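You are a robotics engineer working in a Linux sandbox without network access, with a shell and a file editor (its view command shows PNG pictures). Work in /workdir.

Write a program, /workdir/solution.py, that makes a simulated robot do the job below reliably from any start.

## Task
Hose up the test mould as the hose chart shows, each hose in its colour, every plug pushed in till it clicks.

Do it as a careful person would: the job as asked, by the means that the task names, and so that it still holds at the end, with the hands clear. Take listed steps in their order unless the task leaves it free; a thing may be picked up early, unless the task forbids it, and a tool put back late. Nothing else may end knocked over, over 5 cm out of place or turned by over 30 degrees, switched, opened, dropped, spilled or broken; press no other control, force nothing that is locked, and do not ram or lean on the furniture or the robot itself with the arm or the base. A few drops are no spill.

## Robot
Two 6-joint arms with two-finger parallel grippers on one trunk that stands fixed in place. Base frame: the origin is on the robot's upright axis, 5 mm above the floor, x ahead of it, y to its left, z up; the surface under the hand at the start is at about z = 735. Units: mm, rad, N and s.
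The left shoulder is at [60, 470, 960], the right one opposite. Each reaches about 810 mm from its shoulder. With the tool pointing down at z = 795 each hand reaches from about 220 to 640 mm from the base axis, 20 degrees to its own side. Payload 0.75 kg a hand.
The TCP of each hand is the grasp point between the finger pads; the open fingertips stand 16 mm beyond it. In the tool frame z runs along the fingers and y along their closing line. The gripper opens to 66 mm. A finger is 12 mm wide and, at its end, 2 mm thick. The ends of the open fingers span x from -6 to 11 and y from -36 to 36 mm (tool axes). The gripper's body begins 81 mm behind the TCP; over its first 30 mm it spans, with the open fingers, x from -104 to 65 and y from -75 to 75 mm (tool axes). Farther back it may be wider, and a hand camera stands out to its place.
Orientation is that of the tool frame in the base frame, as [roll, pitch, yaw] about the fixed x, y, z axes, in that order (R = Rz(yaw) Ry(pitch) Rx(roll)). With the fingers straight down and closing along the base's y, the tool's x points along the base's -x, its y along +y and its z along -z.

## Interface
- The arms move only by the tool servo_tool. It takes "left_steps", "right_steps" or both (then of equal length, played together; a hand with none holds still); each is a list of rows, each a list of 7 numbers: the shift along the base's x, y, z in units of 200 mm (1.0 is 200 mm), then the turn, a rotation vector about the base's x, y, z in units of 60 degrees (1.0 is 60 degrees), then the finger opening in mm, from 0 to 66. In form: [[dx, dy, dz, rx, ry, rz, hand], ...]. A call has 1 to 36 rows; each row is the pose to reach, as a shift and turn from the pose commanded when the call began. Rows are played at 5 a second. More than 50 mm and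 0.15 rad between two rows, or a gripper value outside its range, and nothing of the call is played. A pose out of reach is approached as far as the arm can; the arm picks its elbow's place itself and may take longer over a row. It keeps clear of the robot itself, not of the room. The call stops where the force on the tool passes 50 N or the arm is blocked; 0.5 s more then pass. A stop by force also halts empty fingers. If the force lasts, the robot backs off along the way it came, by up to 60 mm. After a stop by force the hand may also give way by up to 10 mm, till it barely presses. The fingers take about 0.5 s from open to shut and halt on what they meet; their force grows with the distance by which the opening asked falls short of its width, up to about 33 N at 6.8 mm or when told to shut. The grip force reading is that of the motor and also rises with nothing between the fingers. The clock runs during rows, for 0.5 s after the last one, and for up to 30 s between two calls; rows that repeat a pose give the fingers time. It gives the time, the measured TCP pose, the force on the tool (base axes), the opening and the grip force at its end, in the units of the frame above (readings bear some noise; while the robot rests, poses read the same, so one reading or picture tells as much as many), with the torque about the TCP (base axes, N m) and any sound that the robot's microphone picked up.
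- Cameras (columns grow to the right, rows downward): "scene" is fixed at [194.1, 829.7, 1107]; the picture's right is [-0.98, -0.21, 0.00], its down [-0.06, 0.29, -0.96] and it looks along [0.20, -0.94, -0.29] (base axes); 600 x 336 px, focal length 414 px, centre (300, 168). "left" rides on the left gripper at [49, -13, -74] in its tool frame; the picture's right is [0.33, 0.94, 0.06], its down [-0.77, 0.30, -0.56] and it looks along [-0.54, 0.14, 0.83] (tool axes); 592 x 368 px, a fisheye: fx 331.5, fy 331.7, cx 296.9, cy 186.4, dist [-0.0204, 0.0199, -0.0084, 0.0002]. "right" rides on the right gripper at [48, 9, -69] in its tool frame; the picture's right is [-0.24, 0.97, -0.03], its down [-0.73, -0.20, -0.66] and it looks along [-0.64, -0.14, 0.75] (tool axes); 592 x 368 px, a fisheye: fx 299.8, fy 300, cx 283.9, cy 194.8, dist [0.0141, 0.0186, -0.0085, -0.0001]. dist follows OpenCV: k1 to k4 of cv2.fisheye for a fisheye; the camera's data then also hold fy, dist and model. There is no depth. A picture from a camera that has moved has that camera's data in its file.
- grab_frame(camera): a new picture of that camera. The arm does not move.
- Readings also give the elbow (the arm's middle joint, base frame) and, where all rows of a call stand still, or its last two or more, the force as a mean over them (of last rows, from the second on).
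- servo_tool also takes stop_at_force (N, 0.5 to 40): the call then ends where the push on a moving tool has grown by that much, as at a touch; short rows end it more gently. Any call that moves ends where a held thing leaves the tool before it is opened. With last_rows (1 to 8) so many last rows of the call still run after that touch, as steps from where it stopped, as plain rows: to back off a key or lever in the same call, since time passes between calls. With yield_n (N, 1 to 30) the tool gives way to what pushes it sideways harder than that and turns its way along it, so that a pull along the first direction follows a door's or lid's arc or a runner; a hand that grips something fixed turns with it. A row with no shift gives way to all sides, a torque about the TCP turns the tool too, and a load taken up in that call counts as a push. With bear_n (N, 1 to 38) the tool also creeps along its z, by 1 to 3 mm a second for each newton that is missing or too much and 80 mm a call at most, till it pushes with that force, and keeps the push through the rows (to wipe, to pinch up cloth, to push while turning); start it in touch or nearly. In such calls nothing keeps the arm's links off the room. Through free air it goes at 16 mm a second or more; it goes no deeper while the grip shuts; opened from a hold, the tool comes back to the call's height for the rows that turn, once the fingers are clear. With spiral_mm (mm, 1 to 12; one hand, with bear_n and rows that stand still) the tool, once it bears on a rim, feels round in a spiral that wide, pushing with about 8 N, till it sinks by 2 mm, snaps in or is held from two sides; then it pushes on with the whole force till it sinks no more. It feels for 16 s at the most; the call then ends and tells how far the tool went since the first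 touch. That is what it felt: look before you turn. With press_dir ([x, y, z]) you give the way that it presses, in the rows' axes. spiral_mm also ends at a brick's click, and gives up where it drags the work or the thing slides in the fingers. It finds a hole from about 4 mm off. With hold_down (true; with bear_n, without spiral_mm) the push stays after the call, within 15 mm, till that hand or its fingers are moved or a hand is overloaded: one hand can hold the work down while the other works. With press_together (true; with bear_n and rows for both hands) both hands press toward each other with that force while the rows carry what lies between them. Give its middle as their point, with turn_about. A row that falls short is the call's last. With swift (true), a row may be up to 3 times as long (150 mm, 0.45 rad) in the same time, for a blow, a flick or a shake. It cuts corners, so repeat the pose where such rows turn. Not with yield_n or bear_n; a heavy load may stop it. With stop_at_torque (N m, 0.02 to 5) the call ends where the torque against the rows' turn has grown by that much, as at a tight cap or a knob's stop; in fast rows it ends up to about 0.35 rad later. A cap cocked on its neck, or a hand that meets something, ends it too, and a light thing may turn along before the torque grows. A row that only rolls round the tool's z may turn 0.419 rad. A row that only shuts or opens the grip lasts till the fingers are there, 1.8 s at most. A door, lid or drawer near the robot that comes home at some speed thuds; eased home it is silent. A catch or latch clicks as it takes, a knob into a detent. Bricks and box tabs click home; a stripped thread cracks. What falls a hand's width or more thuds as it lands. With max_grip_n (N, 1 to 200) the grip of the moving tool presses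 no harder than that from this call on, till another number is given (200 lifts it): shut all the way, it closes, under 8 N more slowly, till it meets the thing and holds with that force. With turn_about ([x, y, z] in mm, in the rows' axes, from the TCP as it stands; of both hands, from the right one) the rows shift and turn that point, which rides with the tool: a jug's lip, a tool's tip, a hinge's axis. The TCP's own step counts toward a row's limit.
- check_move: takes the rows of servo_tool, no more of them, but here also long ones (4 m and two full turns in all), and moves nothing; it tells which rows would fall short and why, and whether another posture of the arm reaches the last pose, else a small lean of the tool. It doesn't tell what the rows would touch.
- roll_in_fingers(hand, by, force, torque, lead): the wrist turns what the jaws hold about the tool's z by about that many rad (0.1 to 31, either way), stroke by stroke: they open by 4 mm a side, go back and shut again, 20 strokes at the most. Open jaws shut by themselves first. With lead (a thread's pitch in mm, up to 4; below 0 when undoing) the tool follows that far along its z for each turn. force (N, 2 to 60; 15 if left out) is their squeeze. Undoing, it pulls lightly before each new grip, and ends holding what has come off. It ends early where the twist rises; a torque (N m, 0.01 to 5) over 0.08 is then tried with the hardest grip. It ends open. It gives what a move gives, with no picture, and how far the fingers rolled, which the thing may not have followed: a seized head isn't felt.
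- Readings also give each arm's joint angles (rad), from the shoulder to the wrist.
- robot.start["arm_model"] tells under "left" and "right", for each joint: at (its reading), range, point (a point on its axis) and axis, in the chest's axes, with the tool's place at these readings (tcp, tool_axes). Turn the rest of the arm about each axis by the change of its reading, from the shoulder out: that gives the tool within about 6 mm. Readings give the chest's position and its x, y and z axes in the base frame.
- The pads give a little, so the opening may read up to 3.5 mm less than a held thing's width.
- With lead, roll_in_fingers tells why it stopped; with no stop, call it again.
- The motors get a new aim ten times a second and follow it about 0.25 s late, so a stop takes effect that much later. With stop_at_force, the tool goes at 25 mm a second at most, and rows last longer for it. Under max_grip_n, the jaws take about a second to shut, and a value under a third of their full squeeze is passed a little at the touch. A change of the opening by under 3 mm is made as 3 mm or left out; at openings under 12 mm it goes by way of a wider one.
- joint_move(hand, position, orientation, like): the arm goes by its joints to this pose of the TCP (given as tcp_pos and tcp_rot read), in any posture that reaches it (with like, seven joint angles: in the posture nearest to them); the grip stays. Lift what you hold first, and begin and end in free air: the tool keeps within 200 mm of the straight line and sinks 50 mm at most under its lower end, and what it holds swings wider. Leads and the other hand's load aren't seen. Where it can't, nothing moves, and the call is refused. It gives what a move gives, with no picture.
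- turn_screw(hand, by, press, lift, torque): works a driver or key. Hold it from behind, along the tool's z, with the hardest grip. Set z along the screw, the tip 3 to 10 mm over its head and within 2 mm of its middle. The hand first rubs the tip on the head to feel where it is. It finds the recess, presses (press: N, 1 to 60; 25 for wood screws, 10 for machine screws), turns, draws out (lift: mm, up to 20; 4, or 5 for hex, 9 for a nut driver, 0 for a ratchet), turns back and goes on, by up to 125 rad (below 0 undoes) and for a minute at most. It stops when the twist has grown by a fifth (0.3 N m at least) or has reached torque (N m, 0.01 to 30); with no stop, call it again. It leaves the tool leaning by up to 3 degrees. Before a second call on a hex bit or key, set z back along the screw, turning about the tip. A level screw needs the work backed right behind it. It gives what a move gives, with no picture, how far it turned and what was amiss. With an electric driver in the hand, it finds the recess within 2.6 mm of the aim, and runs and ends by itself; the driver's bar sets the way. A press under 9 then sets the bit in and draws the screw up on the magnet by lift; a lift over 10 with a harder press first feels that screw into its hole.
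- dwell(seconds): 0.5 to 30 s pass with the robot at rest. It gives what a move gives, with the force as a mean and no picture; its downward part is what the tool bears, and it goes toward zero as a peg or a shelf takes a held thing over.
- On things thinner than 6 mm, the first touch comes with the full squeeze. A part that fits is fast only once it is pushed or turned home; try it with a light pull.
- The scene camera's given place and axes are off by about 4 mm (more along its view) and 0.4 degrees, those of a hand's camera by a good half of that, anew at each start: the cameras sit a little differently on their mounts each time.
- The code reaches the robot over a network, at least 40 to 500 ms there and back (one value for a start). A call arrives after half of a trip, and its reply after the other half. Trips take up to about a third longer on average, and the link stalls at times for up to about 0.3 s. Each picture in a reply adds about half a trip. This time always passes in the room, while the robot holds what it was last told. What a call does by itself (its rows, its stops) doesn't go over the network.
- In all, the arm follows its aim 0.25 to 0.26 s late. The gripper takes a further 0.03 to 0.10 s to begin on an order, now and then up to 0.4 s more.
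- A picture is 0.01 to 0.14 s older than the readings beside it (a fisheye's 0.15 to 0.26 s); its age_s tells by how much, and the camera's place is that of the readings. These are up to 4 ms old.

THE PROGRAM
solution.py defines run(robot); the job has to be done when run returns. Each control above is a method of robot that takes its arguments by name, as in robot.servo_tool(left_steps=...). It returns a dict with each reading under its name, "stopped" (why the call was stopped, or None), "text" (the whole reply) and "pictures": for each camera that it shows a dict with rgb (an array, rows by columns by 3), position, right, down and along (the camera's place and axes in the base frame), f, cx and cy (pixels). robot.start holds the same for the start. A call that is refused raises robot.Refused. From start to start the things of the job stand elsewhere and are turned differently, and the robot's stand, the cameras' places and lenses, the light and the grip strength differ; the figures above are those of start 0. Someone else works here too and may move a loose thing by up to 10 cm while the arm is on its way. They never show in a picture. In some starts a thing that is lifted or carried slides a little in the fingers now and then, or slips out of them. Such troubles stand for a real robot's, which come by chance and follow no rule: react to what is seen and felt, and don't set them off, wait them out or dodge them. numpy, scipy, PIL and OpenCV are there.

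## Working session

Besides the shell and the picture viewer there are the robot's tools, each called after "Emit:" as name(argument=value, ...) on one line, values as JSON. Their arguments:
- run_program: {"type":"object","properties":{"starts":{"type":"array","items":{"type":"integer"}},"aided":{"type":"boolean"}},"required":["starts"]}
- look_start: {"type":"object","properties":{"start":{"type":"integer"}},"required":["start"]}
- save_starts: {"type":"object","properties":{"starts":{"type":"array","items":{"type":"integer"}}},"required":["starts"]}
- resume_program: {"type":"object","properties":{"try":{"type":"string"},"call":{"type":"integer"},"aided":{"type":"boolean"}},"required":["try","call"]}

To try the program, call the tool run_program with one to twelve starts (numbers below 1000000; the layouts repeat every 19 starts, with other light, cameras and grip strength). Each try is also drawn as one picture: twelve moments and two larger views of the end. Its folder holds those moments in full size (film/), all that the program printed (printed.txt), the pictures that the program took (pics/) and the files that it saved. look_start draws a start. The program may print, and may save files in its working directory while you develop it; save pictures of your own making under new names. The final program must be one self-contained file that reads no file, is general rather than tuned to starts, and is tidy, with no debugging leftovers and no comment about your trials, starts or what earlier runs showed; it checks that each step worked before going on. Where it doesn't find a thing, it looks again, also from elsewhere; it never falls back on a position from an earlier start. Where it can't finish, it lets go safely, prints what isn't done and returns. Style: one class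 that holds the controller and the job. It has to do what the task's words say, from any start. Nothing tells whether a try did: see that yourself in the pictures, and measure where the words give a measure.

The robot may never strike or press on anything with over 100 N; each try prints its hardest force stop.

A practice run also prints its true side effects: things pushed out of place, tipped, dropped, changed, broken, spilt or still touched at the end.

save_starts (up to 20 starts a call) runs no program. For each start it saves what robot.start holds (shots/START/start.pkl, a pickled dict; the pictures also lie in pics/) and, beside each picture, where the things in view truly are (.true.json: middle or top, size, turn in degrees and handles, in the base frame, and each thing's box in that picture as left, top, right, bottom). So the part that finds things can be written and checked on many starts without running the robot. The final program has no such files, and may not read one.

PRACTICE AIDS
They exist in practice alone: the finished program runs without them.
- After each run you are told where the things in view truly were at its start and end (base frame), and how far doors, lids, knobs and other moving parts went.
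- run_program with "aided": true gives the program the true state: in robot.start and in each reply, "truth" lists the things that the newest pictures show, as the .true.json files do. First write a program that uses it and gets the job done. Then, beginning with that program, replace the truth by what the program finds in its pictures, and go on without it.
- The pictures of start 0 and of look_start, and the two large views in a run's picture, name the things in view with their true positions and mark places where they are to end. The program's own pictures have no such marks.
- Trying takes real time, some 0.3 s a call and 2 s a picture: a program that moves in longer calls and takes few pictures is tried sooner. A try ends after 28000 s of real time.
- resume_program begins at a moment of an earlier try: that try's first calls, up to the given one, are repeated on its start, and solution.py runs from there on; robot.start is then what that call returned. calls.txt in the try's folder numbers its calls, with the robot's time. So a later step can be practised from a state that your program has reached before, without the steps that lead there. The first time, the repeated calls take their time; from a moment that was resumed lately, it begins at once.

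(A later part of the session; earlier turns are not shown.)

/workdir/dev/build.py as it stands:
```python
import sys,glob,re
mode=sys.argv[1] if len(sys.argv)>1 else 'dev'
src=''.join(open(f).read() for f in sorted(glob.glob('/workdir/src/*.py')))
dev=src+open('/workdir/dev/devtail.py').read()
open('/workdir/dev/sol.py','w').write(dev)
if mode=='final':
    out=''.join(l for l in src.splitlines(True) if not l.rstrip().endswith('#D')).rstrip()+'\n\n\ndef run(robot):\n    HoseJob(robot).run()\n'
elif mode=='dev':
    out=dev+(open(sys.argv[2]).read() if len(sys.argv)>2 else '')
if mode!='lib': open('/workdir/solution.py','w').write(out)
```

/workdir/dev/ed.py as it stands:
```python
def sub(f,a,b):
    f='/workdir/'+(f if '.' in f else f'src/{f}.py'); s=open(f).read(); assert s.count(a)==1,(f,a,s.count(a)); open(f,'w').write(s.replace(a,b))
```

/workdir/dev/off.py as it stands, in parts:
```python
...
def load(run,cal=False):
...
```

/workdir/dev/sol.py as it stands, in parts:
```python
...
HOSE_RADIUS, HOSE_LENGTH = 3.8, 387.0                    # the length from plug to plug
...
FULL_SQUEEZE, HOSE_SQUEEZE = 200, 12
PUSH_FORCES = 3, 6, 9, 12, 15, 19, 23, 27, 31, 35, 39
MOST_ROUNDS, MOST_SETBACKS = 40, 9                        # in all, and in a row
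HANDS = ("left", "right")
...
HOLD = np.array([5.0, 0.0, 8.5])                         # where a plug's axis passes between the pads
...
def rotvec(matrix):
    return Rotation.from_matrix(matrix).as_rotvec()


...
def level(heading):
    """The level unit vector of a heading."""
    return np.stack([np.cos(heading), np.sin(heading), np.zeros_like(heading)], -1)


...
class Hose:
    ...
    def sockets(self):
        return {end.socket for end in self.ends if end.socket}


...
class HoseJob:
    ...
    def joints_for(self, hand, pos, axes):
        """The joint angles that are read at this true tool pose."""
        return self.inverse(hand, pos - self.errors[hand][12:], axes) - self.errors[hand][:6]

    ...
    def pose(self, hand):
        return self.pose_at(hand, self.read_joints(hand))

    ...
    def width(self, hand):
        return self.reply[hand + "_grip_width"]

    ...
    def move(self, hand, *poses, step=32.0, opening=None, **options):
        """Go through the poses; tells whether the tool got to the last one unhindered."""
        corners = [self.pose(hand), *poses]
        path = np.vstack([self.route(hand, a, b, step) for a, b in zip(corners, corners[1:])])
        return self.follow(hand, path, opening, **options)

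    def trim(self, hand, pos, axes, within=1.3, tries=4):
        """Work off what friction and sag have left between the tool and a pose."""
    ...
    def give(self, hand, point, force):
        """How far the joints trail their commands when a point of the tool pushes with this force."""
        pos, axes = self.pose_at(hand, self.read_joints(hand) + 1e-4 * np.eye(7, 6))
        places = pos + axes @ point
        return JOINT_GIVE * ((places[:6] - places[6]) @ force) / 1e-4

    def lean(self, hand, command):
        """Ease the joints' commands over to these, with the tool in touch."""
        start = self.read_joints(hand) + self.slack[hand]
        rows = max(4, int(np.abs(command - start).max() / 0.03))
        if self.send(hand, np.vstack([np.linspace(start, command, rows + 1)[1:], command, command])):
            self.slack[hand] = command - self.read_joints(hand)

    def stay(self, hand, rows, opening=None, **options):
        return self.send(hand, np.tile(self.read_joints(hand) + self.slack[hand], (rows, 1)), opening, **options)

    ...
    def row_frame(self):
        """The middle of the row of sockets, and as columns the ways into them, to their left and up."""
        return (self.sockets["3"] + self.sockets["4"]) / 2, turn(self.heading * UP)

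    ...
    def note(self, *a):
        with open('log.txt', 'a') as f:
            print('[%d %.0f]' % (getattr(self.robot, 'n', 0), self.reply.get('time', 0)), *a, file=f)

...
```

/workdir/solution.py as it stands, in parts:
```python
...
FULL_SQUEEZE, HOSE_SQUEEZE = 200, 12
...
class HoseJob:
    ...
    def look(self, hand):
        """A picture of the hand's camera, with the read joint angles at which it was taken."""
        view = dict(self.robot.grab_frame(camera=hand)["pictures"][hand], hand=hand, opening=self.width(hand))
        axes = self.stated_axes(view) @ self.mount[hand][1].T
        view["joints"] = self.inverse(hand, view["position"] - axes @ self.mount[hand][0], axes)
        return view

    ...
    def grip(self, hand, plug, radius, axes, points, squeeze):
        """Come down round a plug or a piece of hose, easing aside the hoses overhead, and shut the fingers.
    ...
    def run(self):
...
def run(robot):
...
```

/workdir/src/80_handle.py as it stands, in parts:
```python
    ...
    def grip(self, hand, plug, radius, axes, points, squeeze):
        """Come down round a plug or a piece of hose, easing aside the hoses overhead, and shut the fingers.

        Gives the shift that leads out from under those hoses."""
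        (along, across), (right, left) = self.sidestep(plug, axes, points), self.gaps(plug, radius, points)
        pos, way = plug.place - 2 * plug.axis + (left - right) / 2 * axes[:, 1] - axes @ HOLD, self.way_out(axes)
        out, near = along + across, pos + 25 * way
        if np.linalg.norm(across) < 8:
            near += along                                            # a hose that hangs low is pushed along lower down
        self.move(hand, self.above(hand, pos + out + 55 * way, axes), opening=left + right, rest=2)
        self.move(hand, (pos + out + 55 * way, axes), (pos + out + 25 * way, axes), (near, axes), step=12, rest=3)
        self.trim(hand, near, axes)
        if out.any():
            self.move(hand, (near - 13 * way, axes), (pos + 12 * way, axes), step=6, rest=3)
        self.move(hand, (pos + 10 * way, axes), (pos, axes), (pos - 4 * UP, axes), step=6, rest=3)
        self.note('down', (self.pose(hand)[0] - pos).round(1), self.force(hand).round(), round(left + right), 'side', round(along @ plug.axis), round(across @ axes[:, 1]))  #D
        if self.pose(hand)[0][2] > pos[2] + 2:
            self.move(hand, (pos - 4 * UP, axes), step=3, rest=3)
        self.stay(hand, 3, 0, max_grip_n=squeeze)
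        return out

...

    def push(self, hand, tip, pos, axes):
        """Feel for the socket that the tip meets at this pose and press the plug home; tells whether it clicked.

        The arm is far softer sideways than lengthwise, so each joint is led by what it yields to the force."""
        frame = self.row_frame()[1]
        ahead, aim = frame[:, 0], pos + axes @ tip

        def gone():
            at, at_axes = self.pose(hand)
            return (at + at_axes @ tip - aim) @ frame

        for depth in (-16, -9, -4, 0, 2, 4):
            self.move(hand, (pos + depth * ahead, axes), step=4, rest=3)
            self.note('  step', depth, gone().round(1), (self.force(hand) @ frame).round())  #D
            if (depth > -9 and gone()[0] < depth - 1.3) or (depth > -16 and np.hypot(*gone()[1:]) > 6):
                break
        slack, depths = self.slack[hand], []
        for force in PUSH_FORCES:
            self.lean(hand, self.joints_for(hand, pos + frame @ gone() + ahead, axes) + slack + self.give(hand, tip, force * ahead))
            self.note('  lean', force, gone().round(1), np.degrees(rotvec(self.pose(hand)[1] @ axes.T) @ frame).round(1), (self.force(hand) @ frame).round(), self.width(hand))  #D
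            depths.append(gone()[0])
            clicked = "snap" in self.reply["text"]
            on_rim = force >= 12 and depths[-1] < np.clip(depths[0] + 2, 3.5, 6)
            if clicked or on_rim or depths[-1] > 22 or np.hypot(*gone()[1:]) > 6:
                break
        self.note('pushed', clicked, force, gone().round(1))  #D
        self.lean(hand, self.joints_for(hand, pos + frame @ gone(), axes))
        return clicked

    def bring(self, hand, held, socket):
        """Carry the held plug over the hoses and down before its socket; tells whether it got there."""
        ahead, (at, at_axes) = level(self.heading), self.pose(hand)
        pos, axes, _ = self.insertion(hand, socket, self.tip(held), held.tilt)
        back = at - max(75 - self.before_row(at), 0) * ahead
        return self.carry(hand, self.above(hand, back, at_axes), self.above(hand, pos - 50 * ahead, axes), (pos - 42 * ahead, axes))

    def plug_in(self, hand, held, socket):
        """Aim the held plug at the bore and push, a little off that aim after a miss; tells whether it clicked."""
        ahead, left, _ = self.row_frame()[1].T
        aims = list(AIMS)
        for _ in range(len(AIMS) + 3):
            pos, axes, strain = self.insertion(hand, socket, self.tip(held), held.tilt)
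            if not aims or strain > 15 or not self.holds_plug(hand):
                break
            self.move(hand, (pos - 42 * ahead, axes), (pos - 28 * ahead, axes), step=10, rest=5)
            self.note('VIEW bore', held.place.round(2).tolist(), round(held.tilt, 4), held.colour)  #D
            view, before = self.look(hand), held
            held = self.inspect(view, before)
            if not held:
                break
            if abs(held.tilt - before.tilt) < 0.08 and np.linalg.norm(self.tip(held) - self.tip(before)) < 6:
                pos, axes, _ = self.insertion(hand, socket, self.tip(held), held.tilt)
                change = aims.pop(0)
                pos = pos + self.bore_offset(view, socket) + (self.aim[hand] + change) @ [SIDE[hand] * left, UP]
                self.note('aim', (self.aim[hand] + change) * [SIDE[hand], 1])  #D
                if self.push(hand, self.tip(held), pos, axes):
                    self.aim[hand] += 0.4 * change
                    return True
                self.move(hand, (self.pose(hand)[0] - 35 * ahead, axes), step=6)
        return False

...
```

```bash
cd /workdir && grep -n "STEP\|pushed" runs/021_start56/log.txt | cut -c1-150; n=$(grep -n "STEP 6" runs/021_start56/log.txt | tail -1 | cut -d: -f1); sed -n "$((n)),$((n+32))p" runs/021_start56/log.txt | cut -c1-200
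```

```text
10:[84 191] STEP 1 left 15 [461. 297. 752.] 25
35:[109 260] pushed True 15 [14.6  1.   0.2]
41:[132 300] STEP A left 15 [402. 378. 752.] 49
64:[154 362] pushed True 15 [16.1  1.4  0.8]
70:[177 408] STEP 6 right 20 [ 437. -178.  757.] 10
94:[201 480] pushed False 23 [25.4  0.7  5.6]
101:[225 527] STEP B left 15 [375. 157. 752.] 9
123:[246 594] pushed True 15 [14.6  1.   0.5]
129:[269 640] STEP 3 left 15 [383.  81. 758.] -55
155:[295 718] pushed True 19 [18.6 -0.1  0.5]
164:[338 810] STEP C right 15 [391. -98. 757.] -30
189:[363 888] pushed True 15 [14.9  0.3 -0.8]
198:[406 980] STEP 4 right 30 [447.  -2. 756.] 27
220:[427 1045] pushed True 15 [21.3  1.1  3.3]
229:[470 1136] STEP D right 15 [ 512. -212.  757.] -16
254:[495 1206] pushed True 15 [14.4  0.6  0.4]
263:[538 1298] STEP 6 right 25 [506. -53. 791.] 6
286:[561 1366] pushed True 19 [16.7  1.3 -0. ]
293:[604 1463] STEP 5 left 25 [387.  34. 758.] 11
318:[628 1533] pushed True 19 [23.3  0.9  0.8]
322:[651 1578] STEP 2 left 15 [395. 142. 751.] 51
348:[677 1650] pushed True 19 [25.2  1.6  1.7]
[538 1298] STEP 6 right 25 [506. -53. 791.] 6
[539 1314] VIEW hover
[540 1314] sight [ 0.  1. -1.] [-0.  3.] 44 0.57
[542 1319] trim [-0.2 -1.   0.3] [-0.3  0.   0.1] [ 3.5 13.2  7.4  2.   2.   4. ]
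[544 1325] down [ 0.1  0.3 -3.6] [-7. -7.  3.] 30 side -20 0
[545 1327] grip 16.0 0.959 [2.4 0.  5.8] 24.9
[548 1339] VIEW bore [2.45, 0.0, 5.83] 0.4347 2
[549 1339] inspect 14.4 [ 2.8  1.2 -2.2] [-2.1  4.3] 0.42
[549 1339] bore [-0.   0.2  0. ] 0.8
[549 1339] aim [-0.6 -0.4]
[550 1342]   step -16 [-14.4  -1.   -0.1] [ 1. -0.  2.]
[551 1344]   step -9 [-10.4   2.5   0.6] [-6. -7.  0.]
[552 1346]   step -4 [-4.5  0.1 -1.3] [-4. -4.  1.]
[553 1348]   step 0 [1.1 0.5 0.7] [-6. -7.  2.]
[554 1350]   step 2 [ 1.4 -0.4 -0.2] [-6. -7.  2.]
[555 1352]   step 4 [ 2.9  0.3 -0.4] [-8. -6.  2.]
[556 1354]   lean 3 [ 3.7  1.2 -0.2] [ 0.   0.1 -0. ] [-9. -6.  1.] 14.4
[557 1357]   lean 6 [ 5.5  1.1 -0.2] [ 0.1  0.  -0.2] [-8. -2. -0.] 14.4
[558 1359]   lean 9 [ 8.6  1.3 -0.2] [-0.1 -0.2  0. ] [-13.  -5.  -1.] 14.4
[559 1361]   lean 12 [10.2  1.4 -0.1] [-0.1 -0.2  0.2] [-18.  -7.   1.] 14.4
[560 1364]   lean 15 [11.3  1.4 -0.8] [-0.3 -0.1 -0. ] [-22.  -7.   0.] 14.4
[561]   >> ['heard: snap']
[561 1366]   lean 19 [16.7  1.3 -0. ] [ 0.  -0.4 -0. ] [-21.  -5.  -1.] 14.4
[561 1366] pushed True 19 [16.7  1.3 -0. ]
[584 1411] done [('A1', 10.3), ('B3', 8.1), ('4C', 20.3), ('6D', 12.0)] {'A': 1.0, 'B': 1.0, '1': 1.0, '2': 0.0, '3': 1.0, '4': 1.0, '5': 0.0, '6': 1.0, 'C': 1.0, 'D': 1.0}
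[584 1411] pairs margin 10.1 [(6.7, ('', array([375., 132., 750.]), 10, 0.6), ('', array([387.,  34., 755.]), 11, 1.15))]
[584 1411] AGAIN
[604 1463] done [('A1', 9.7), ('B3', 9.6), ('4C', 11.1), ('6D', 10.7)] {'A': 1.0, 'B': 1.0, '1': 1.0, '2': 0.0, '3': 1.0, '4': 1.0, '5': 0.0, '6': 1.0, 'C': 1.0, 'D': 1.0}
[604 1463] pairs margin 10.2 [(7.1, ('', array([375., 132., 753.]), 10, 0.61), ('', array([387.,  34., 758.]), 11, 1.17))]
[604 1463] plan [('5', 'l', 25, 0.7, 1.63), ('2', 'l', 15, 0.0, 3.84)]
[604 1463] STEP 5 left 25 [387.  34. 758.] 11
[605 1477] VIEW hover
[606 1477] sight [-1.  0.  0.] [-0. -4.] 10 0.63
```

```bash
cd /workdir && n=$(grep -n "blocked" runs/021_start48/log.txt | head -1 | cut -d: -f1); sed -n "$((n-26)),$((n+34))p" runs/021_start48/log.txt | cut -c1-200; grep -h "pushed" runs/02[01]_*/log.txt | awk '{print $4,$5}' | sort | uniq -c
```

```text
[480 1117] done [('A1', 10.4), ('B3', 9.8), ('6D', 11.2)] {'A': 1.0, 'B': 1.0, '1': 0.92, '2': 0.0, '3': 1.0, '4': 0.0, '5': 1.0, '6': 1.0, 'C': 0.0, 'D': 1.0}
[480 1117] pairs margin 10.2 [(7.6, ('5', array([ 471., -208.,  793.]), -13, 1.0), ('', array([446., -51., 757.]), 18, 1.19))]
[480 1117] pairs margin 9.5 [(5.2, ('', array([ 417., -551.,  758.]), -8, 1.07), ('', array([ 404., -408.,  756.]), 12, 1.03))]
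[480 1117] plan [('2', 'r', 20, 0.1, 4.99), ('4', 'r', 15, 15.9, 5.93), ('C', 'r', 5, 0.3, 7.37)]
[480 1117] STEP 2 right 20 [446. -51. 757.] 18
[481 1130] VIEW hover
[482 1130] sight [-0. -1. -0.] [-0. -1.] 10 0.63
[484 1135] trim [-1.9 -2.6 -0.1] [-0.5 -0.   0.3] [ 4.  13.7  5.8  2.   2.   4. ]
[485 1137] trim [ 0.6 -0.1 -1.1] [ 0.3 -0.2 -0.2] [ 4.  13.7  5.8  2.   2.   4. ]
[486 1140] down [1.  1.1 1. ] [-7. -7.  7.] 30 side 0 0
[487 1141] grip 16.4 0.965 [6.5 0.  9.1] 20.2
[490 1153] VIEW bore [6.5, 0.0, 9.06] 0.3522 1
[491 1153] inspect 16.4 [4.  0.1 0.5] [-0.6 -0.8] 0.54
[491 1153] bore [-0.1 -0.5  0.5] 0.77
[491 1153] aim [-0.6 -0.4]
[492 1156]   step -16 [-16.3  -0.7   0. ] [-4. -8.  1.]
[493 1158]   step -9 [-9.  -0.4  0.4] [-5. -7.  1.]
[494 1160]   step -4 [-4.9  1.3 -0.8] [-3. -7.  0.]
[495 1162]   step 0 [-0.2 -0.7 -1.2] [-5. -9.  1.]
[496 1164]   step 2 [2.  0.  0.1] [-6. -9.  1.]
[497 1166]   step 4 [ 2.2  1.6 -0.5] [ 4.  9. -3.]
[498 1168]   lean 3 [4.1 0.7 0.1] [-0.  -0.1  0.4] [-2.  1. -4.] 16.4
[499 1170]   lean 6 [ 4.9  0.5 -0. ] [ 0.  -0.   0.6] [-5.  4. -4.] 16.4
[500 1172]   lean 9 [7.6 0.3 0.7] [ 0.2 -0.3  0.6] [-7.  1. -7.] 16.4
[501 1174]   lean 12 [8.6 0.2 2.2] [ 0.2 -0.1  0.5] [-11.   2.  -6.] 16.4
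[502 1176]   lean 15 [8.6 0.2 2.3] [ 0.1 -0.   0.6] [-14.   2. -10.] 16.4
[503]   >> ['stopped in row 6 (right hand): the arm was blocked; the commanded pose is now the measured one']
[503 1179]   lean 19 [8.6 0.3 2.1] [ 0.1 -0.1  0.6] [ 0.  1. -0.] 16.4
[504]   >> ['stopped in row 7 (right hand): the arm was blocked; the commanded pose is now the measured one']
[504 1181]   lean 23 [8.6 0.3 2.1] [ 0.  -0.1  0.5] [0. 1. 0.] 16.4
[505]   >> ['stopped in row 7 (right hand): the arm was blocked; the commanded pose is now the measured one']
[505 1184]   lean 27 [8.8 0.3 2.3] [ 0.  -0.2  0.6] [ 2. -0.  0.] 16.4
[506]   >> ['stopped in row 7 (right hand): the arm was blocked; the commanded pose is now the measured one']
[506 1186]   lean 31 [12.6  0.3  3.6] [ 0.3 -0.6  0.6] [3. 5. 2.] 14.7
[507]   >> ['stopped in row 7 (right hand): the arm was blocked; the commanded pose is now the measured one']
[507 1188]   lean 35 [12.6  0.3  3.5] [ 0.2 -0.5  0.7] [ 1.  1. -1.] 14.7
[508]   >> ['stopped in row 7 (right hand): the arm was blocked; the commanded pose is now the measured one']
[508 1190]   lean 39 [12.6  0.2  3.5] [ 0.1 -0.6  0.8] [1. 1. 0.] 14.7
[508 1190] pushed False 39 [12.6  0.2  3.5]
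[511 1198] VIEW bore [2.77, -0.21, 10.39] 0.3391 1
[512 1198] inspect 14.7 [  2.3  -0.2 -10.8] [-0.6  8.3] 0.53
[513 1202] VIEW bore [2.29, -0.41, 17.02] 0.4838 1
[514 1202] inspect 14.7 [ 0.8 -0.   0.3] [-1.1 -1.9] 0.53
[514 1202] bore [-0.1 -0.5  0.5] 0.75
[514 1202] aim [-1.2 -2. ]
[515 1204]   step -16 [-17.5   0.9   0.9] [ -4. -10.   0.]
[516 1207]   step -9 [-9.5  1.2 -0.4] [-5. -9.  1.]
[517 1209]   step -4 [-3.9 -1.5 -1.3] [-4. -9.  1.]
[518 1211]   step 0 [-0.7  1.  -0.1] [-5. -9.  1.]
[519 1213]   step 2 [ 2.2 -0.5  0.3] [-5. -9.  0.]
[520 1215]   step 4 [4.4 1.3 0.9] [-4. -6.  1.]
[521 1217]   lean 3 [5.8 0.8 1. ] [-0.1 -0.2  0. ] [-8. -9.  0.] 14.7
[522 1219]   lean 6 [8.8 1.1 1.3] [-0.3 -0.2  0.5] [-10.  -7.   1.] 14.7
[523 1221]   lean 9 [10.   1.1  1.1] [-0.4 -0.4  0.4] [-15. -10.   1.] 14.7
[524 1223]   lean 12 [11.3  1.2  0.9] [-0.4 -0.2  0.3] [-16.  -8.   1.] 14.7
[525 1226]   lean 15 [14.5  1.1  1.1] [-0.5 -0.4  0.3] [-19. -11.   1.] 14.7
[526]   >> ['heard: snap']
[526 1228]   lean 19 [15.8  1.3  1.1] [-0.5 -0.5  0.4] [-25.  -8.   1.] 14.7
[526 1228] pushed True 19 [15.8  1.3  1.1]
[549 1270] done [('A1', 10.9), ('B3', 8.7), ('25', 12.0), ('6D', 9.7)] {'A': 1.0, 'B': 1.0, '1': 1.0, '2': 1.0, '3': 1.0, '4': 0.0, '5': 1.0, '6': 1.0, 'C': 0.0, 'D': 1.0}
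[549 1270] pairs margin 9.9 [(4.6, ('', array([ 417., -551.,  758.]), -8, 1.11), ('', array([ 404., -408.,  755.]), 12, 1.02))]
      9 False 12
      9 False 15
     10 False 23
      1 False 27
      1 False 31
      2 False 39
      1 False 6
      1 False 9
      4 True 12
     25 True 15
     56 True 19
     43 True 23
     15 True 27
      1 True 31
```

```bash
cd /workdir && for d in runs/01[5-9]_* runs/02[01]_*; do echo -n "$(basename $d): "; grep -h "pushed" $d/log.txt 2>/dev/null | sed 's/.*pushed //; s/\[ */[/' | awk '{printf "%s%s@%s ", ($1=="True"?"":"x"), $2, substr($3,2)}'; echo; done; cat dev/e7.py; cat dev/devtail.py
```

```text
015_start13: 23@12.9 23@14.5 19@13.8 23@16.3 27@16.3 19@13.8 27@18.2 19@13.6 19@14. 23@14.6 
015_start5: 27@13.9 27@14.9 x15@-0.3 23@12.4 23@13.3 23@13.9 19@13.4 19@12.3 x15@1.9 15@10.7 27@14.8 19@14.6 
015_start8: 23@12. 23@13.7 23@13.6 23@14.1 23@12.3 27@13.3 15@11.9 27@14.2 23@12.7 23@13. 
015_start9: 23@15. 19@13.1 19@12.6 19@12.5 23@14.5 x39@12.2 x15@1.8 x39@2.9 x39@3.3 23@14.9 23@12.6 x3@-14.8 x39@6.1 x15@0.1 x15@-0.9 19@12.4 x3@-9.1 x3@6.1 x3@4.7 23@12.1 27@15.4 
016_start19: x15@1.1 19@15.2 19@13.8 19@16.5 23@15.5 19@15.6 23@15.6 23@14.7 19@16.8 x15@1.1 15@13.2 15@13.9 
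016_start21: 23@15.4 23@15.4 23@15.3 23@13.8 23@13.9 23@14.9 27@15. 23@14.5 27@16.3 23@13.6 
016_start22: 27@14.8 23@15.5 23@15.3 23@13.8 23@15.2 27@16. 27@15.6 23@14. 23@16. 27@14.3 
016_start25: 
016_start26: 23@14.2 23@14.1 27@14. 23@13.5 23@14.7 x15@1.2 x15@1.4 31@15.7 27@15.2 23@14.6 23@14.5 19@12.6 
016_start29: 
016_start30: 23@15.2 23@13.9 23@13.4 23@13.9 27@19.4 x23@2.4 27@15.3 27@23.2 23@12.8 23@13.1 27@15.4 
016_start34: 19@14.4 19@16.6 19@15.9 23@14.8 15@14.4 15@14.2 19@13.6 23@17.6 15@13.5 27@22.9 
019_start26: 
020_start1000: 19@14.1 15@13. x15@0. x15@0.1 23@13.5 19@13.7 19@13.8 x15@1.9 19@15.4 19@15.6 19@14. 19@14.7 23@14.8 
020_start1002: 23@15. 23@14.6 27@15.4 23@13.6 27@15.3 23@15. 23@15.9 23@14.6 23@14. 27@15.6 
020_start1004: 27@13.9 x15@0.9 x15@1.2 x15@1.3 x15@1.3 27@14.4 23@14.4 19@12. 23@15.9 x23@2.6 23@15. 23@13.5 23@14.4 x15@0.7 23@13.6 27@14.6 
020_start1011: 23@15.8 23@15.3 19@15.2 23@15.7 19@15.2 19@15.1 23@18.2 23@14.5 23@14.6 23@16.3 
020_start25: 15@9.7 23@10.2 23@9.4 23@11.5 x15@-1.2 23@11.5 31@10.9 23@15.1 x23@4.4 x23@3.5 x23@3. 27@15.8 23@14.9 x31@11.1 x23@3.8 27@16.5 
020_start29: x39@31.6 x23@2.8 x23@2.5 x23@2.8 x23@3. 27@24.3 27@22.1 x27@14.5 23@14.2 27@26.9 27@19.9 19@15.6 23@13.4 27@13.3 23@16.4 27@17.5 
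020_start700026: 15@14.8 19@14.3 15@13.2 15@14.2 19@15.5 15@14.5 23@15.4 19@15.1 19@14.2 15@14.1 
021_start39: 19@14. 19@14.3 15@13.8 19@14.2 19@14.6 23@16. x12@1.4 19@14.5 19@15.7 23@15.2 19@15.6 
021_start43: 23@15.8 19@13.2 
021_start46: 15@11.7 19@14. 
021_start47: 15@13.8 23@13.8 x12@0.5 x12@1. 19@12.4 19@13.8 19@15. 19@13.4 23@12.7 15@12.9 15@12.8 19@15. 
021_start48: 19@14.5 19@14.2 19@13.2 15@14.2 23@15.1 27@21.5 23@14.1 x39@12.6 19@15.8 x9@0.3 x12@0.2 12@12. x12@2. x12@0.7 19@13.7 
021_start49: 19@15.3 15@14.4 12@14.5 15@13.8 15@15. 12@13.9 12@13.4 15@12.9 x12@2.7 15@13.6 15@14.1 
021_start51: 19@13.9 19@14. x12@2.7 x12@3.1 19@14. 23@14.6 19@14.2 19@14.9 19@14.8 19@14.8 19@13.4 19@13.5 
021_start55: 19@17.8 23@15.5 23@15.2 19@15.6 19@14.4 x6@6.5 19@19.2 19@16.5 19@16.6 23@17.8 19@16.3 
021_start56: 15@14.6 15@16.1 x23@25.4 15@14.6 19@18.6 15@14.9 15@21.3 15@14.4 19@16.7 19@23.3 19@25.2 

RESUME=('016_start26',592)
def experiment(self):
    h='left'
    def pic(tag): self.note('VIEW',tag,self.force(h),self.width(h)); self.look(h)
    pic('a')
    m=self.sockets['3']-170*level(self.heading); m[2]=self.table+150
    self.move(h,(m,tool_axes(0.,0.)),rest=4); pic('b')
    self.stay(h,3,0); pic('shut'); self.stay(h,3,66); pic('open')
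    for a in (1.4,-1.4,0.):
        self.move(h,(m,tool_axes(a,0.)),rest=4); pic('twist')
    self.move(h,(m,tool_axes(0.,0.5)),rest=4); pic('pitch')
    self.move(h,(m-130*UP,tool_axes(0.,0.)),step=16,rest=4); pic('down')
    self.move(h,(m,tool_axes(0.,0.)),rest=4); pic('up')
    def note(self, *a):
        with open('log.txt', 'a') as f:
            print('[%d %.0f]' % (getattr(self.robot, 'n', 0), self.reply.get('time', 0)), *a, file=f)

    def keep(self):
        d = {k: v for k, v in self.__dict__.items() if k not in ('robot', 'reply', 'hoses', 'hose_map', 'cal', 'votes', 'note', 'find_row')}
        with open('state.pkl', 'ab') as f: _pickle.dump((self.robot.n, d), f)


import pickle as _pickle, time as _time
np.set_printoptions(precision=2, suppress=True, linewidth=200, legacy='1.25')


class Spy:
    def __init__(s, robot):
        s.r = robot; s.start = robot.start; s.Refused = robot.Refused; s.n = 0; s.truth = robot.start.get('truth')
        s.f = open('calls.pkl', 'wb'); _pickle.dump(('start', {}, robot.start), s.f)

    def __getattr__(s, name):
        def call(**kw):
            d = getattr(s.r, name)(**kw); s.n += 1
            if 'truth' in d: s.truth = d['truth']
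            _pickle.dump((name, kw, d), s.f); s.f.flush()
            ex = [l for l in d['text'].split('\n') if not l.startswith(('left_', 'right_', 'time', 'chest', 'taken', 'stops so far')) and 'allow a turn' not in l]
            if ex:
                with open('log.txt', 'a') as f: print('[%d]   >>' % s.n, ex, file=f)
            return d
        return call


def _stream(p):
    f = open(p, 'rb')
    while True:
        try: yield _pickle.load(f)
        except EOFError: return


def run(robot):
    spy = Spy(robot)
    if 'RESUME' in globals():
        name, n = RESUME
        for k, (call, kw, d) in zip(range(n + 1), _stream(f'/workdir/runs/{name}/calls.pkl')):
            if k == 0:
                spy.start = d; job = HoseJob(spy); spy.f.seek(0); spy.f.truncate(); _pickle.dump(('start', {}, d), spy.f)
            if call == 'servo_tool':
                job.reply = d
                for h in HANDS:
                    if h + '_steps' in kw: job.opening[h] = kw[h + '_steps'][-1][6]
        for k, d in _stream(f'/workdir/runs/{name}/state.pkl'):
            if k <= n: job.__dict__.update({a: b for a, b in d.items() if a != 'opening'})
        job.find_row = lambda attempt: True
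    else:
        job = HoseJob(spy)
    (experiment if 'experiment' in globals() else HoseJob.run)(job)
```

```bash
cd /workdir && cp -r src w/src_v21 && cat dev/ed.py && python3 - <<'EOF'
import sys; sys.path.insert(0,'dev')
from ed import sub
s=open('src/80_handle.py').read()
a=s.index('    def push(self, hand, tip, pos, axes):'); b=s.index('    def bring(self')
new='''    def gone(self, hand, tip, pos, axes):
        """How far ahead, to the left and up the tip is from where this tool pose would have it."""
        at, at_axes = self.pose(hand)
        return (at - pos + (at_axes - axes) @ tip) @ self.row_frame()[1]

    def press(self, hand, tip, pos, axes):
        """Press the tip ahead, harder and harder; gives 'clicked', 'missed' or, if the fingers went on alone, 'slid'.

        The arm is far softer sideways than lengthwise, so each joint is led by what it yields to the force."""
        frame, slack, depths = self.row_frame()[1], self.slack[hand], []
        ahead, gone = frame[:, 0], self.gone(hand, tip, pos, axes)
        for force in PUSH_FORCES:
            self.lean(hand, self.joints_for(hand, pos + frame @ gone + ahead, axes) + slack + self.give(hand, tip, force * ahead))
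            gone = self.gone(hand, tip, pos, axes)
            self.note('  lean', force, gone.round(1), np.degrees(rotvec(self.pose(hand)[1] @ axes.T) @ frame).round(1), (self.force(hand) @ frame).round(), self.width(hand))  #D
            depths.append(gone[0])
            clicked, slid = "snap" in self.reply["text"], gone[0] > max(depths[0] + 13, 17)
            on_rim = force >= 12 and gone[0] < np.clip(depths[0] + 2, 3.5, 6)
            missed = on_rim or np.hypot(*gone[1:]) > 6 + 2 * slid or self.reply["stopped"]
            if clicked or slid or missed:
                break
        self.note('pushed', clicked, force, gone.round(1))  #D
        self.lean(hand, self.joints_for(hand, pos + frame @ gone, axes))
        return "clicked" if clicked else "slid" if slid and not missed else "missed"

    def push(self, hand, held, pos, axes):
        """Feel for the socket that the held plug meets at this pose and press it home; gives what came of it."""
        ahead, tip = level(self.heading), self.tip(held)
        for depth in (-16, -9, -4, 0, 2, 4):
            self.move(hand, (pos + depth * ahead, axes), step=4, rest=3)
            deep, *aside = self.gone(hand, tip, pos, axes)
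            self.note('  step', depth, np.round([deep, *aside], 1), (self.force(hand) @ self.row_frame()[1]).round())  #D
            if (depth > -9 and deep < depth - 1.3) or (depth > -16 and np.hypot(*aside) > 6):
                break
        return self.press(hand, tip, pos, axes)

    def push_from_behind(self, hand, socket, axes):
        """Fork the hose behind a plug that sticks in its socket and press on the sleeve's end; tells whether it clicked."""
        ahead = level(self.heading)
        pos = self.sockets[socket] - FORK_PLACE * self.scale * ahead - axes @ HOLD
        self.stay(hand, 2, 26)
        self.move(hand, (pos - 3 * ahead, axes), step=6, rest=2)
        self.trim(hand, pos, axes)
        self.stay(hand, 4, 2 * HOSE_RADIUS - 1)
        self.note('BEHIND', self.width(hand))  #D
        return self.press(hand, HOLD, pos - 8 * ahead, axes) == "clicked"

'''
s=s[:a]+new+s[b:]
open('src/80_handle.py','w').write(s)
sub('80_handle','''                if self.push(hand, self.tip(held), pos, axes):
                    self.aim[hand] += 0.4 * change
                    return True
''','''                outcome = self.push(hand, held, pos, axes)
                if outcome != "missed":
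                    self.aim[hand] += 0.4 * change
                    return outcome == "clicked" or self.push_from_behind(hand, socket, axes)
''')
sub('80_handle','self.stay(hand, 3, 0, max_grip_n=squeeze)','self.stay(hand, 3 if squeeze == FULL_SQUEEZE else 9, 0, max_grip_n=squeeze)')
sub('00_head','MOST_ROUNDS, MOST','FORK_PLACE = 49.0                                        # before a socket, clear of an unclicked plug\'s sleeve\nMOST_ROUNDS, MOST')
EOF
grep -n "hose grip" -B6 -A3 runs/021_start47/log.txt | cut -c1-200 | head -60
```

```text
def sub(f,a,b):
    f='/workdir/'+(f if '.' in f else f'src/{f}.py'); s=open(f).read(); assert s.count(a)==1,(f,a,s.count(a)); open(f,'w').write(s.replace(a,b))
186-[344 786] SHIFT 6 right [ 474. -345.  755.] [ 431. -340.  754.]
187-[347 801] trim [-1.3 -1.1  0.3] [ 0.1 -0.3 -0.3] [ 3.9 13.3  5.6  2.   2.   4. ]
188-[348 803] trim [-0.  -1.2 -1. ] [-0.2  0.4  0.6] [ 3.9 13.3  4.3  2.   2.   4. ]
189-[349 805] trim [ 2.5 -0.1  3.5] [ 0.2 -0.7 -0.1] [ 4.4 11.1  4.3  2.   2.   4. ]
190-[350 806] trim [-0.8  0.5 -0.6] [-0.1  0.2 -0.5] [ 4.4 10.7  4.3  2.   2.   4. ]
191-[351 809] down [ 1.   0.7 -0.7] [-5. -1. 11.] 26 side 0 0
192:[352 816] hose grip 21.6
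193-[374 856] done [('25', 13.7), ('4C', 9.4)] {'A': 0.0, 'B': 0.0, '1': 0.0, '2': 0.99, '3': 0.88, '4': 1.0, '5': 0.95, '6': 0.0, 'C': 1.0, 'D': 0.0}
194-[374 856] pairs margin 8.2 [(14.0, ('', array([418., 157., 758.]), 95, 0.89), ('', array([386., 144., 755.]), 68, 0.92)), (14.0, ('', array([427., 204., 755.]), 34, 0.81), ('3', array([498.,  11.,
195-[374 856] pairs margin 9.6 [(6.2, ('', array([ 421., -502.,  753.]), -31, 1.01), ('', array([ 475., -345.,  754.]), -6, 1.0))]
--
197-[374 856] SHIFT 6 right [ 475. -345.  754.] [ 431. -343.  754.]
198-[377 872] trim [ 0.5 -1.1  2.6] [0.1 0.  0.1] [ 4.4 10.7  4.3  2.   2.   4. ]
199-[378 873] trim [ 0.3 -1.  -1.1] [0.1 0.  0. ] [ 5.3 10.7  4.3  2.   2.   4. ]
200-[379 875] trim [-2.4  0.7  0. ] [-0.2  0.  -0.4] [5.3 9.6 4.3 2.  2.  4. ]
201-[380 877] trim [0.5 0.1 0.2] [ 0.1  0.1 -0.2] [4.9 9.3 4.  2.  2.  4. ]
202-[381 880] down [ 1.6 -1.3 -0.7] [-3. -1.  7.] 26 side 0 0
203:[382 886] hose grip 6.0
204-[382 886] hose drag [-92.  77.   0.]
205-[405 934] done [('25', 16.4), ('4C', 9.4)] {'A': 0.0, 'B': 0.0, '1': 0.0, '2': 0.97, '3': 0.91, '4': 1.0, '5': 0.98, '6': 0.0, 'C': 1.0, 'D': 0.0}
206-[405 934] pairs margin 7.9 [(16.0, ('3', array([498.,  11., 790.]), -9, 1.0), ('', array([428., 203., 754.]), 34, 0.79)), (12.9, ('', array([419., 157., 757.]), 97, 0.9), ('', array([387., 144., 7
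207-[405 934] pairs margin 9.9 [(5.9, ('', array([ 386., -272.,  754.]), 1, 1.0), ('', array([ 379., -423.,  754.]), -20, 1.0))]
208-[405 934] plan [('6', 'r', 10, 0.1, 2.23), ('B', 'l', 15, 0.0, 2.41), ('1', 'l', 15, 0.0, 2.46), ('A', 'l', 15, 0.0, 2.75), ('D', 'r', 5, 0.3, 4.15)]
209-[405 934] SHIFT 6 right [ 386. -272.  754.] [ 357. -272.  754.]
210-[408 950] trim [-0.4 -0.2  1. ] [ 0.1 -0.2 -0. ] [4.9 9.3 4.  2.  2.  4. ]
211-[409 953] down [-0.6 -0.2 -0.4] [-4. -2. 13.] 26 side 0 0
212:[410 960] hose grip 14.0
213-[432 999] done [('25', 15.2), ('4C', 10.0)] {'A': 0.0, 'B': 0.0, '1': 0.0, '2': 1.0, '3': 0.92, '4': 1.0, '5': 0.97, '6': 0.0, 'C': 1.0, 'D': 0.0}
214-[432 999] pairs margin 8.4 [(13.0, ('3', array([498.,  11., 790.]), -9, 1.0), ('', array([428., 203., 754.]), 35, 0.85)), (15.1, ('', array([418., 157., 760.]), 97, 0.84), ('', array([386., 144., 
215-[432 999] pairs margin 9.5 [(6.2, ('', array([ 379., -423.,  753.]), -20, 1.0), ('', array([ 386., -271.,  754.]), 2, 0.95))]
```

```bash
cd /workdir && python3 - <<'EOF'
import sys; sys.path.insert(0,'dev')
from ed import sub
sub('80_handle','self.stay(hand, 3 if squeeze == FULL_SQUEEZE else 9, 0, max_grip_n=squeeze)','self.stay(hand, 3, opening)')
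sub('80_handle','def grip(self, hand, plug, radius, axes, points, squeeze):','def grip(self, hand, plug, radius, axes, points, opening=0.0):')
sub('80_handle',', points, FULL_SQUEEZE)',', points)')
sub('80_handle','HOSE_SQUEEZE)','HOSE_GRIP)')
sub('80_handle','if 2 < self.width(hand) < 10:','if HOSE_GRIP + 0.7 < self.width(hand) < 10:')
sub('80_handle','self.stay(hand, 4, 2 * HOSE_RADIUS - 1)','self.stay(hand, 3, HOSE_GRIP)')
sub('00_head','FULL_SQUEEZE, HOSE_SQUEEZE = 200, 12\n','HOSE_GRIP = 3.5                                          # the opening that holds a hose lightly\n')
EOF
cat > dev/e8.py <<'EOF'

RESUME=('021_start56',157)
def experiment(self):
    global PUSH_FORCES, MOST_ROUNDS
    MOST_ROUNDS=3
    full=PUSH_FORCES; push=self.push
    def weak(*a):
        global PUSH_FORCES
        PUSH_FORCES=full[:4]; r=push(*a); PUSH_FORCES=full
        return 'slid' if r=='missed' and self.gone(a[0],self.tip(a[1]),*a[2:])[0]>7 else r
    self.push=weak
    pfb=self.push_from_behind
    def pf(hand,*a):
        r=pfb(hand,*a); self.note('VIEW behind'); self.look(hand); return r
    self.push_from_behind=pf
    self.keep=lambda: None
    self.run()
EOF
python3 -c "
import pickle
f=open('runs/021_start56/state.pkl','rb')
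import sys; sys.path.insert(0,'dev')
try:
    while True: print(pickle.load(f)[0], end=' ')
except EOFError: pass
"; python3 dev/build.py dev dev/e8.py && python3 -m py_compile solution.py
```

```text
64 112 157 205 249 298 366 430 498 564 631 680 
```

Emit:
resume_program(try="021_start56", call=157, aided=true)

```text
start 56: the program ran to its end; ended at 771 s after 186 calls; force stops 0; side effects: none; picture: runs/022_start56/film.png
truly, at the start (base frame, mm): blue water hose middle [340.0, 297.0, 751.0]; blue hose plug middle [413.0, 400.0, 754.0], turned -61.0 degrees; blue hose plug middle [472.0, 302.0, 754.0], turned -66.0 degrees; blue water hose middle [284.0, 91.0, 753.0]; blue hose plug middle [388.0, 159.0, 754.0], turned -81.0 degrees; blue hose plug middle [408.0, 62.0, 754.0], turned -80.0 degrees; yellow water hose middle [279.0, 65.0, 754.0]; yellow hose plug middle [387.0, 134.0, 754.0], turned -80.0 degrees; yellow hose plug middle [399.0, 37.0, 755.0], turned -78.0 degrees; red water hose middle [317.0, -26.0, 751.0]; red hose plug middle [451.0, 3.0, 754.0], turned -113.0 degrees; red hose plug middle [403.0, -103.0, 754.0], turned -121.0 degrees; red water hose middle [351.0, -247.0, 751.0]; red hose plug middle [450.0, -175.0, 754.0], turned -80.0 degrees; red hose plug middle [479.0, -271.0, 754.0], turned -78.0 degrees
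truly, at the end (base frame, mm): blue water hose middle [394.0, 272.0, 774.0]; blue hose plug middle [501.0, 357.0, 791.0], turned -87.0 degrees; blue hose plug middle [511.0, 201.0, 791.0], turned -87.0 degrees; blue water hose middle [284.0, 91.0, 753.0]; blue hose plug middle [388.0, 159.0, 754.0], turned -81.0 degrees; blue hose plug middle [408.0, 62.0, 754.0], turned -80.0 degrees; yellow water hose middle [279.0, 65.0, 754.0]; yellow hose plug middle [387.0, 134.0, 754.0], turned -80.0 degrees; yellow hose plug middle [399.0, 37.0, 755.0], turned -78.0 degrees; red water hose middle [317.0, -26.0, 751.0]; red hose plug middle [451.0, 3.0, 754.0], turned -113.0 degrees; red hose plug middle [403.0, -103.0, 754.0], turned -121.0 degrees; red water hose middle [417.0, -136.0, 773.0]; red hose plug middle [524.0, -51.0, 791.0], turned -86.0 degrees; red hose plug middle [533.0, -208.0, 791.0], turned -86.0 degrees
Not done: the blue hose from B to 3.
Not done: the yellow hose from 2 to 5.
Not done: the red hose from 4 to C.
```

```bash
cd /workdir && grep -v "pairs\|plan\|  step" runs/022_start56/log.txt | cut -c1-170
```

```text
[20 403] done [('A1', 9.0)] {'A': 1.0, 'B': 0.0, '1': 1.0, '2': 0.0, '3': 0.0, '4': 0.0, '5': 0.0, '6': 0.0, 'C': 0.0, 'D': 0.0}
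[20 403] STEP 6 right 20 [ 437. -177.  757.] 10
[21 420] VIEW hover
[22 420] sight [-1.  0.  1.] [-0. -3.] 11 0.5
[24 425] trim [-1.6 -0.3 -1.7] [-0.6  0.1  0.4] [ 3.5 13.  10.   2.   2.   4. ]
[25 427] trim [2.  1.5 1.8] [ 0.6 -0.4 -0.4] [ 3.5 12.5 10.   2.   2.   4. ]
[26 428] trim [1.4 0.7 0.9] [ 0.1 -0.2  0.4] [ 3.5 12.6 10.   2.   2.   4. ]
[27 430] trim [-2.3 -3.7 -3. ] [-0.6  0.7 -0.4] [ 4.  12.6  8.8  2.   2.   4. ]
[29 434] down [-0.4  0.6  1. ] [-8. -4. 10.] 30 side 0 0
[30 436] grip 16.8 0.959 [4.9 0.  9.7] 20.9
[33 451] VIEW bore [4.89, 0.0, 9.67] 0.3643 2
[34 451] inspect 16.8 [4.3 0.5 0.4] [-0.3 -0. ] 0.51
[34 451] bore [-0.   0.2  0. ] 0.81
[34 451] aim [-0.6 -0.4]
[41 465]   lean 3 [ 4.6  0.9 -0.5] [-0.1  0.  -0.2] [-11.  -8.   0.] 16.8
[42 467]   lean 6 [ 6.6  1.1 -0.3] [-0.2 -0.2  0.1] [-13.  -7.  -0.] 16.8
[43 469]   lean 9 [ 9.1  0.8 -0.5] [-0.1 -0.2 -0. ] [-14.  -5.   1.] 16.8
[44 471]   lean 12 [10.2  0.9 -0.4] [-0.2  0.   0.2] [-18.  -3.   1.] 16.8
[44 471] pushed False 12 [10.2  0.9 -0.4]
[47 476] trim [-0.8 -3.1 -0.3] [-0.1  0.  -0.2] [ 4.  12.6  8.2  2.   2.   4. ]
[48 478] trim [-1.   0.3  0.8] [-0.2  0.2 -0.2] [ 4.  12.7  7.5  2.   2.   4. ]
[49 480] trim [-0.9  1.5 -0.9] [0.2 0.  0.5] [ 4.3 12.7  6.9  2.   2.   4. ]
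[50 482] trim [ 0.1 -0.7  0.6] [-0.4 -0.  -0.2] [ 4.3 12.7  5.7  2.   2.   4. ]
[51 483] BEHIND 5.9
[52 485]   lean 3 [8.4 0.  0.7] [0.1 0.1 0. ] [-11.  -7.   1.] 5.9
[53 487]   lean 6 [ 8.9 -0.   0.6] [-0.   0.   0.1] [-11.  -6.   2.] 5.9
[54 490]   lean 9 [9.8 0.5 0. ] [-0.  -0.1  0.2] [-16.  -8.   1.] 6.2
[55 492]   lean 12 [10.3  1.   0. ] [ 0.  -0.1  0.1] [-19.  -6.   2.] 6.2
[56 494]   lean 15 [11.   0.5 -0.8] [-0.2  0.   0.2] [-20.  -5.   1.] 6.2
[57]   >> ['heard: snap']
[57 496]   lean 19 [15.3 -1.4  0.3] [ 0.1 -0.3 -0.2] [-23.  -4.   1.] 6.2
[57 496] pushed True 19 [15.3 -1.4  0.3]
[58 498] VIEW behind
[81 536] done [('A1', 10.3)] {'A': 1.0, 'B': 0.0, '1': 0.83, '2': 0.0, '3': 0.0, '4': 0.0, '5': 0.0, '6': 1.0, 'C': 0.0, 'D': 0.0}
[81 536] STEP D right 15 [ 447. -227.  759.] -36
[82 552] VIEW hover
[83 552] sight [ 0.  1. -1.] [ 0. -2.] 11 0.54
[85 557] trim [ 0.5 -0.7  0.6] [ 0.1 -0.2  0. ] [ 4.3 12.7  5.7  2.   2.   4. ]
[86 560] down [-0.8  0.7  0.9] [-9. -4. 11.] 30 side 0 0
[87 561] grip 16.8 0.959 [ 3.2  0.  10. ] 15.1
[90 573] VIEW bore [3.21, 0.0, 9.98] 0.2631 2
[91 573] inspect 16.8 [ 2.5 -0.1  1.1] [0.9 0.2] 0.49
[91 573] bore [-0.   0.2  0.2] 0.8
[91 573] aim [-0.6 -0.4]
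[98 587]   lean 3 [ 4.6  0.1 -0.2] [-0.1  0.   0.2] [-10.  -4.   1.] 16.8
[99 589]   lean 6 [ 7.6  0.3 -0.2] [-0.1 -0.1  0.4] [-11.  -3.   0.] 16.8
[100 591]   lean 9 [ 9.4  0.3 -0.3] [-0.3  0.   0.4] [-17.  -4.   1.] 16.8
[101 593]   lean 12 [10.5  0.3 -1. ] [-0.5  0.1  0.4] [-18.  -4.   2.] 16.8
[101 593] pushed False 12 [10.5  0.3 -1. ]
[104 598] trim [ 0.6 -0.3  1.9] [-0.1 -0.4 -0. ] [ 4.3 12.7  5.7  2.   2.   4. ]
[105 600] trim [-0.   0.2  1.5] [ 0.1 -0.1 -0.1] [ 4.3 13.6  6.1  2.   2.   4. ]
[106 602] trim [-2.  -1.  -2.5] [-0.3  0.4 -0.1] [ 4.3 13.6  6.1  2.   2.   4. ]
[107 604] trim [0.4 1.9 0.9] [ 0.4 -0.2  0.3] [ 4.3 13.3  6.1  2.   2.   4. ]
[109 607] BEHIND 6.2
[110 609]   lean 3 [8.9 0.4 2.5] [-0.3 -0.1  0. ] [-5. -1.  0.] 6.2
[111 611]   lean 6 [9.4 1.  3. ] [-0.1 -0.1  0.1] [-4. -0.  0.] 6.2
[112 613]   lean 9 [10.1  1.   3.9] [-0.  -0.2  0.1] [-7.  1. -4.] 6.2
[113 615]   lean 12 [10.8  1.2  4.7] [-0.1 -0.1  0.2] [-11.   0.  -3.] 6.2
[114 617]   lean 15 [11.1  0.7  5.2] [-0.1 -0.1  0.1] [-15.  -1.  -3.] 6.2
[115 619]   lean 19 [12.5 -0.6  6.2] [-0.3 -0.1 -0.1] [-19.  -2.  -6.] 6.2
[115 619] pushed False 19 [12.5 -0.6  6.2]
[116 621] VIEW behind
[139 659] done [('A1', 10.0)] {'A': 1.0, 'B': 0.0, '1': 1.0, '2': 0.0, '3': 0.0, '4': 0.0, '5': 0.0, '6': 1.0, 'C': 0.0, 'D': 1.0}
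[139 659] STEP D right 15 [ 517. -209.  794.] 1
[140 674] VIEW hover
[141 674] sight [-1.  1.  1.] [ -1. -12.] 48 0.5
[143 680] trim [ 0.1 -0.3  2. ] [ 0.  -0.3  0.1] [ 4.3 13.3  6.1  2.   2.   4. ]
[144 681] trim [-1.  -0.  -2.3] [-0.1  0.3  0. ] [ 4.3 13.3  6.3  2.   2.   4. ]
[145 683] trim [ 0.1  0.3 -0.4] [-0.2  0.3  0. ] [ 4.3 14.6  6.3  2.   2.   4. ]
[147 688] down [ 0.   0.6 -4.6] [-3. -0.  2.] 30 side -24 0
[148 690] grip 14.8 0.959 [2.5 0.  3. ] 15.1
[151 703] VIEW bore [2.54, 0.0, 3.03] 0.2627 2
[152 703] inspect 14.4 [2.  0.3 3.1] [ 0.6 -4.7] 0.48
[153 706] VIEW bore [0.4, 0.61, 3.19] 0.1812 2
[154 706] inspect 14.4 [-0.1 -0.2 -0.1] [0.8 0.5] 0.46
[154 706] bore [-0.   0.2  0.2] 0.79
[154 706] aim [-0.6 -0.4]
[161 720]   lean 3 [4.7 0.4 0. ] [-0.3  0.1  0.2] [-12.  -5.   2.] 14.4
[162 722]   lean 6 [7.  0.4 0.2] [-0.3 -0.   0. ] [-12.  -3.  -0.] 14.4
[163 724]   lean 9 [8.4 0.5 0.3] [-0.4 -0.   0.1] [-17.  -4.   1.] 14.4
[164 726]   lean 12 [9.2 0.6 0.1] [-0.4 -0.   0.2] [-18.  -3.   1.] 14.4
[164 726] pushed False 12 [9.2 0.6 0.1]
[167 732] trim [-0.7 -0.9  4.4] [ 0.  -0.3 -0.3] [ 4.3 14.6  6.3  2.   2.   4. ]
[168 734] trim [-1.6  0.5 -2.3] [0.  0.5 0.2] [ 4.3 13.5  6.1  2.   2.   4. ]
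[169 736] trim [1.8 0.2 1.6] [ 0.  -0.5  0.1] [ 4.3 12.9  6.1  2.   2.   4. ]
[170 737] trim [-0.1  1.1  0.7] [ 0.2 -0.  -0. ] [ 4.3 13.2  6.1  2.   2.   4. ]
[172 741] BEHIND 6.2
[173 743]   lean 3 [8.3 0.5 0.4] [-0.2  0.1  0.1] [-8. -3.  1.] 6.2
[174 745]   lean 6 [ 8.9 -0.1  0.1] [-0.3  0.1  0.1] [-10.  -3.   1.] 6.2
[175 747]   lean 9 [ 9.3 -0.2  0.2] [-0.5  0.3 -0. ] [-15.  -3.   1.] 6.2
[176 749]   lean 12 [10.  -0.2 -0.2] [-0.5  0.2  0.2] [-12.  -0.   3.] 6.2
[177 751]   lean 15 [10.4 -0.3 -0.3] [-0.5  0.2  0.2] [-18.  -2.   2.] 6.2
[178 753]   lean 19 [11.1 -0.5 -0.2] [-0.5  0.2  0.4] [-24.  -3.   2.] 6.2
[179 755]   lean 23 [12.3 -1.   0.2] [-0.4  0.1  0.3] [-25.  -2.   1.] 6.2
[180]   >> ['heard: snap']
[180 757]   lean 27 [16.1 -1.3  2.2] [-0.2 -0.2  0.2] [-24.  -1.   1.] 6.2
[180 757] pushed True 27 [16.1 -1.3  2.2]
[181 759] VIEW behind
[186 770] END 16AD
```

```bash
cd /workdir && python3 - <<'EOF'
import sys; sys.path.insert(0,'dev')
from ed import sub
sub('80_handle','''        self.move(hand, (pos - 3 * ahead, axes), step=6, rest=2)
        self.trim(hand, pos, axes)
''','''        for depth in (-12, -6, -2, 0):
            self.move(hand, (pos + depth * ahead, axes), step=4, rest=3)
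''')
EOF
python3 dev/t45.py 022_start56 56 60 2>&1 | tail -3; python3 dev/build.py dev dev/e8.py; cat dev/t45.py
```

```text
"""t45.py RUN [from to]: all hand views of a run between two calls"""
from off import *
j,V=load(sys.argv[1]); a,b=map(int,sys.argv[2:4]) if len(sys.argv)>2 else (0,1e9); ims=[]
for v in V:
    if a<=v['n']<=b: im=v['rgb'][::-1,::-1,::-1].copy(); cv2.putText(im,str(v['n']),(5,30),0,1,(255,255,255),2); ims.append(cv2.resize(im,None,fx=.6,fy=.6,interpolation=cv2.INTER_AREA))
cv2.imwrite('w/a.png',mont(ims,4))
```

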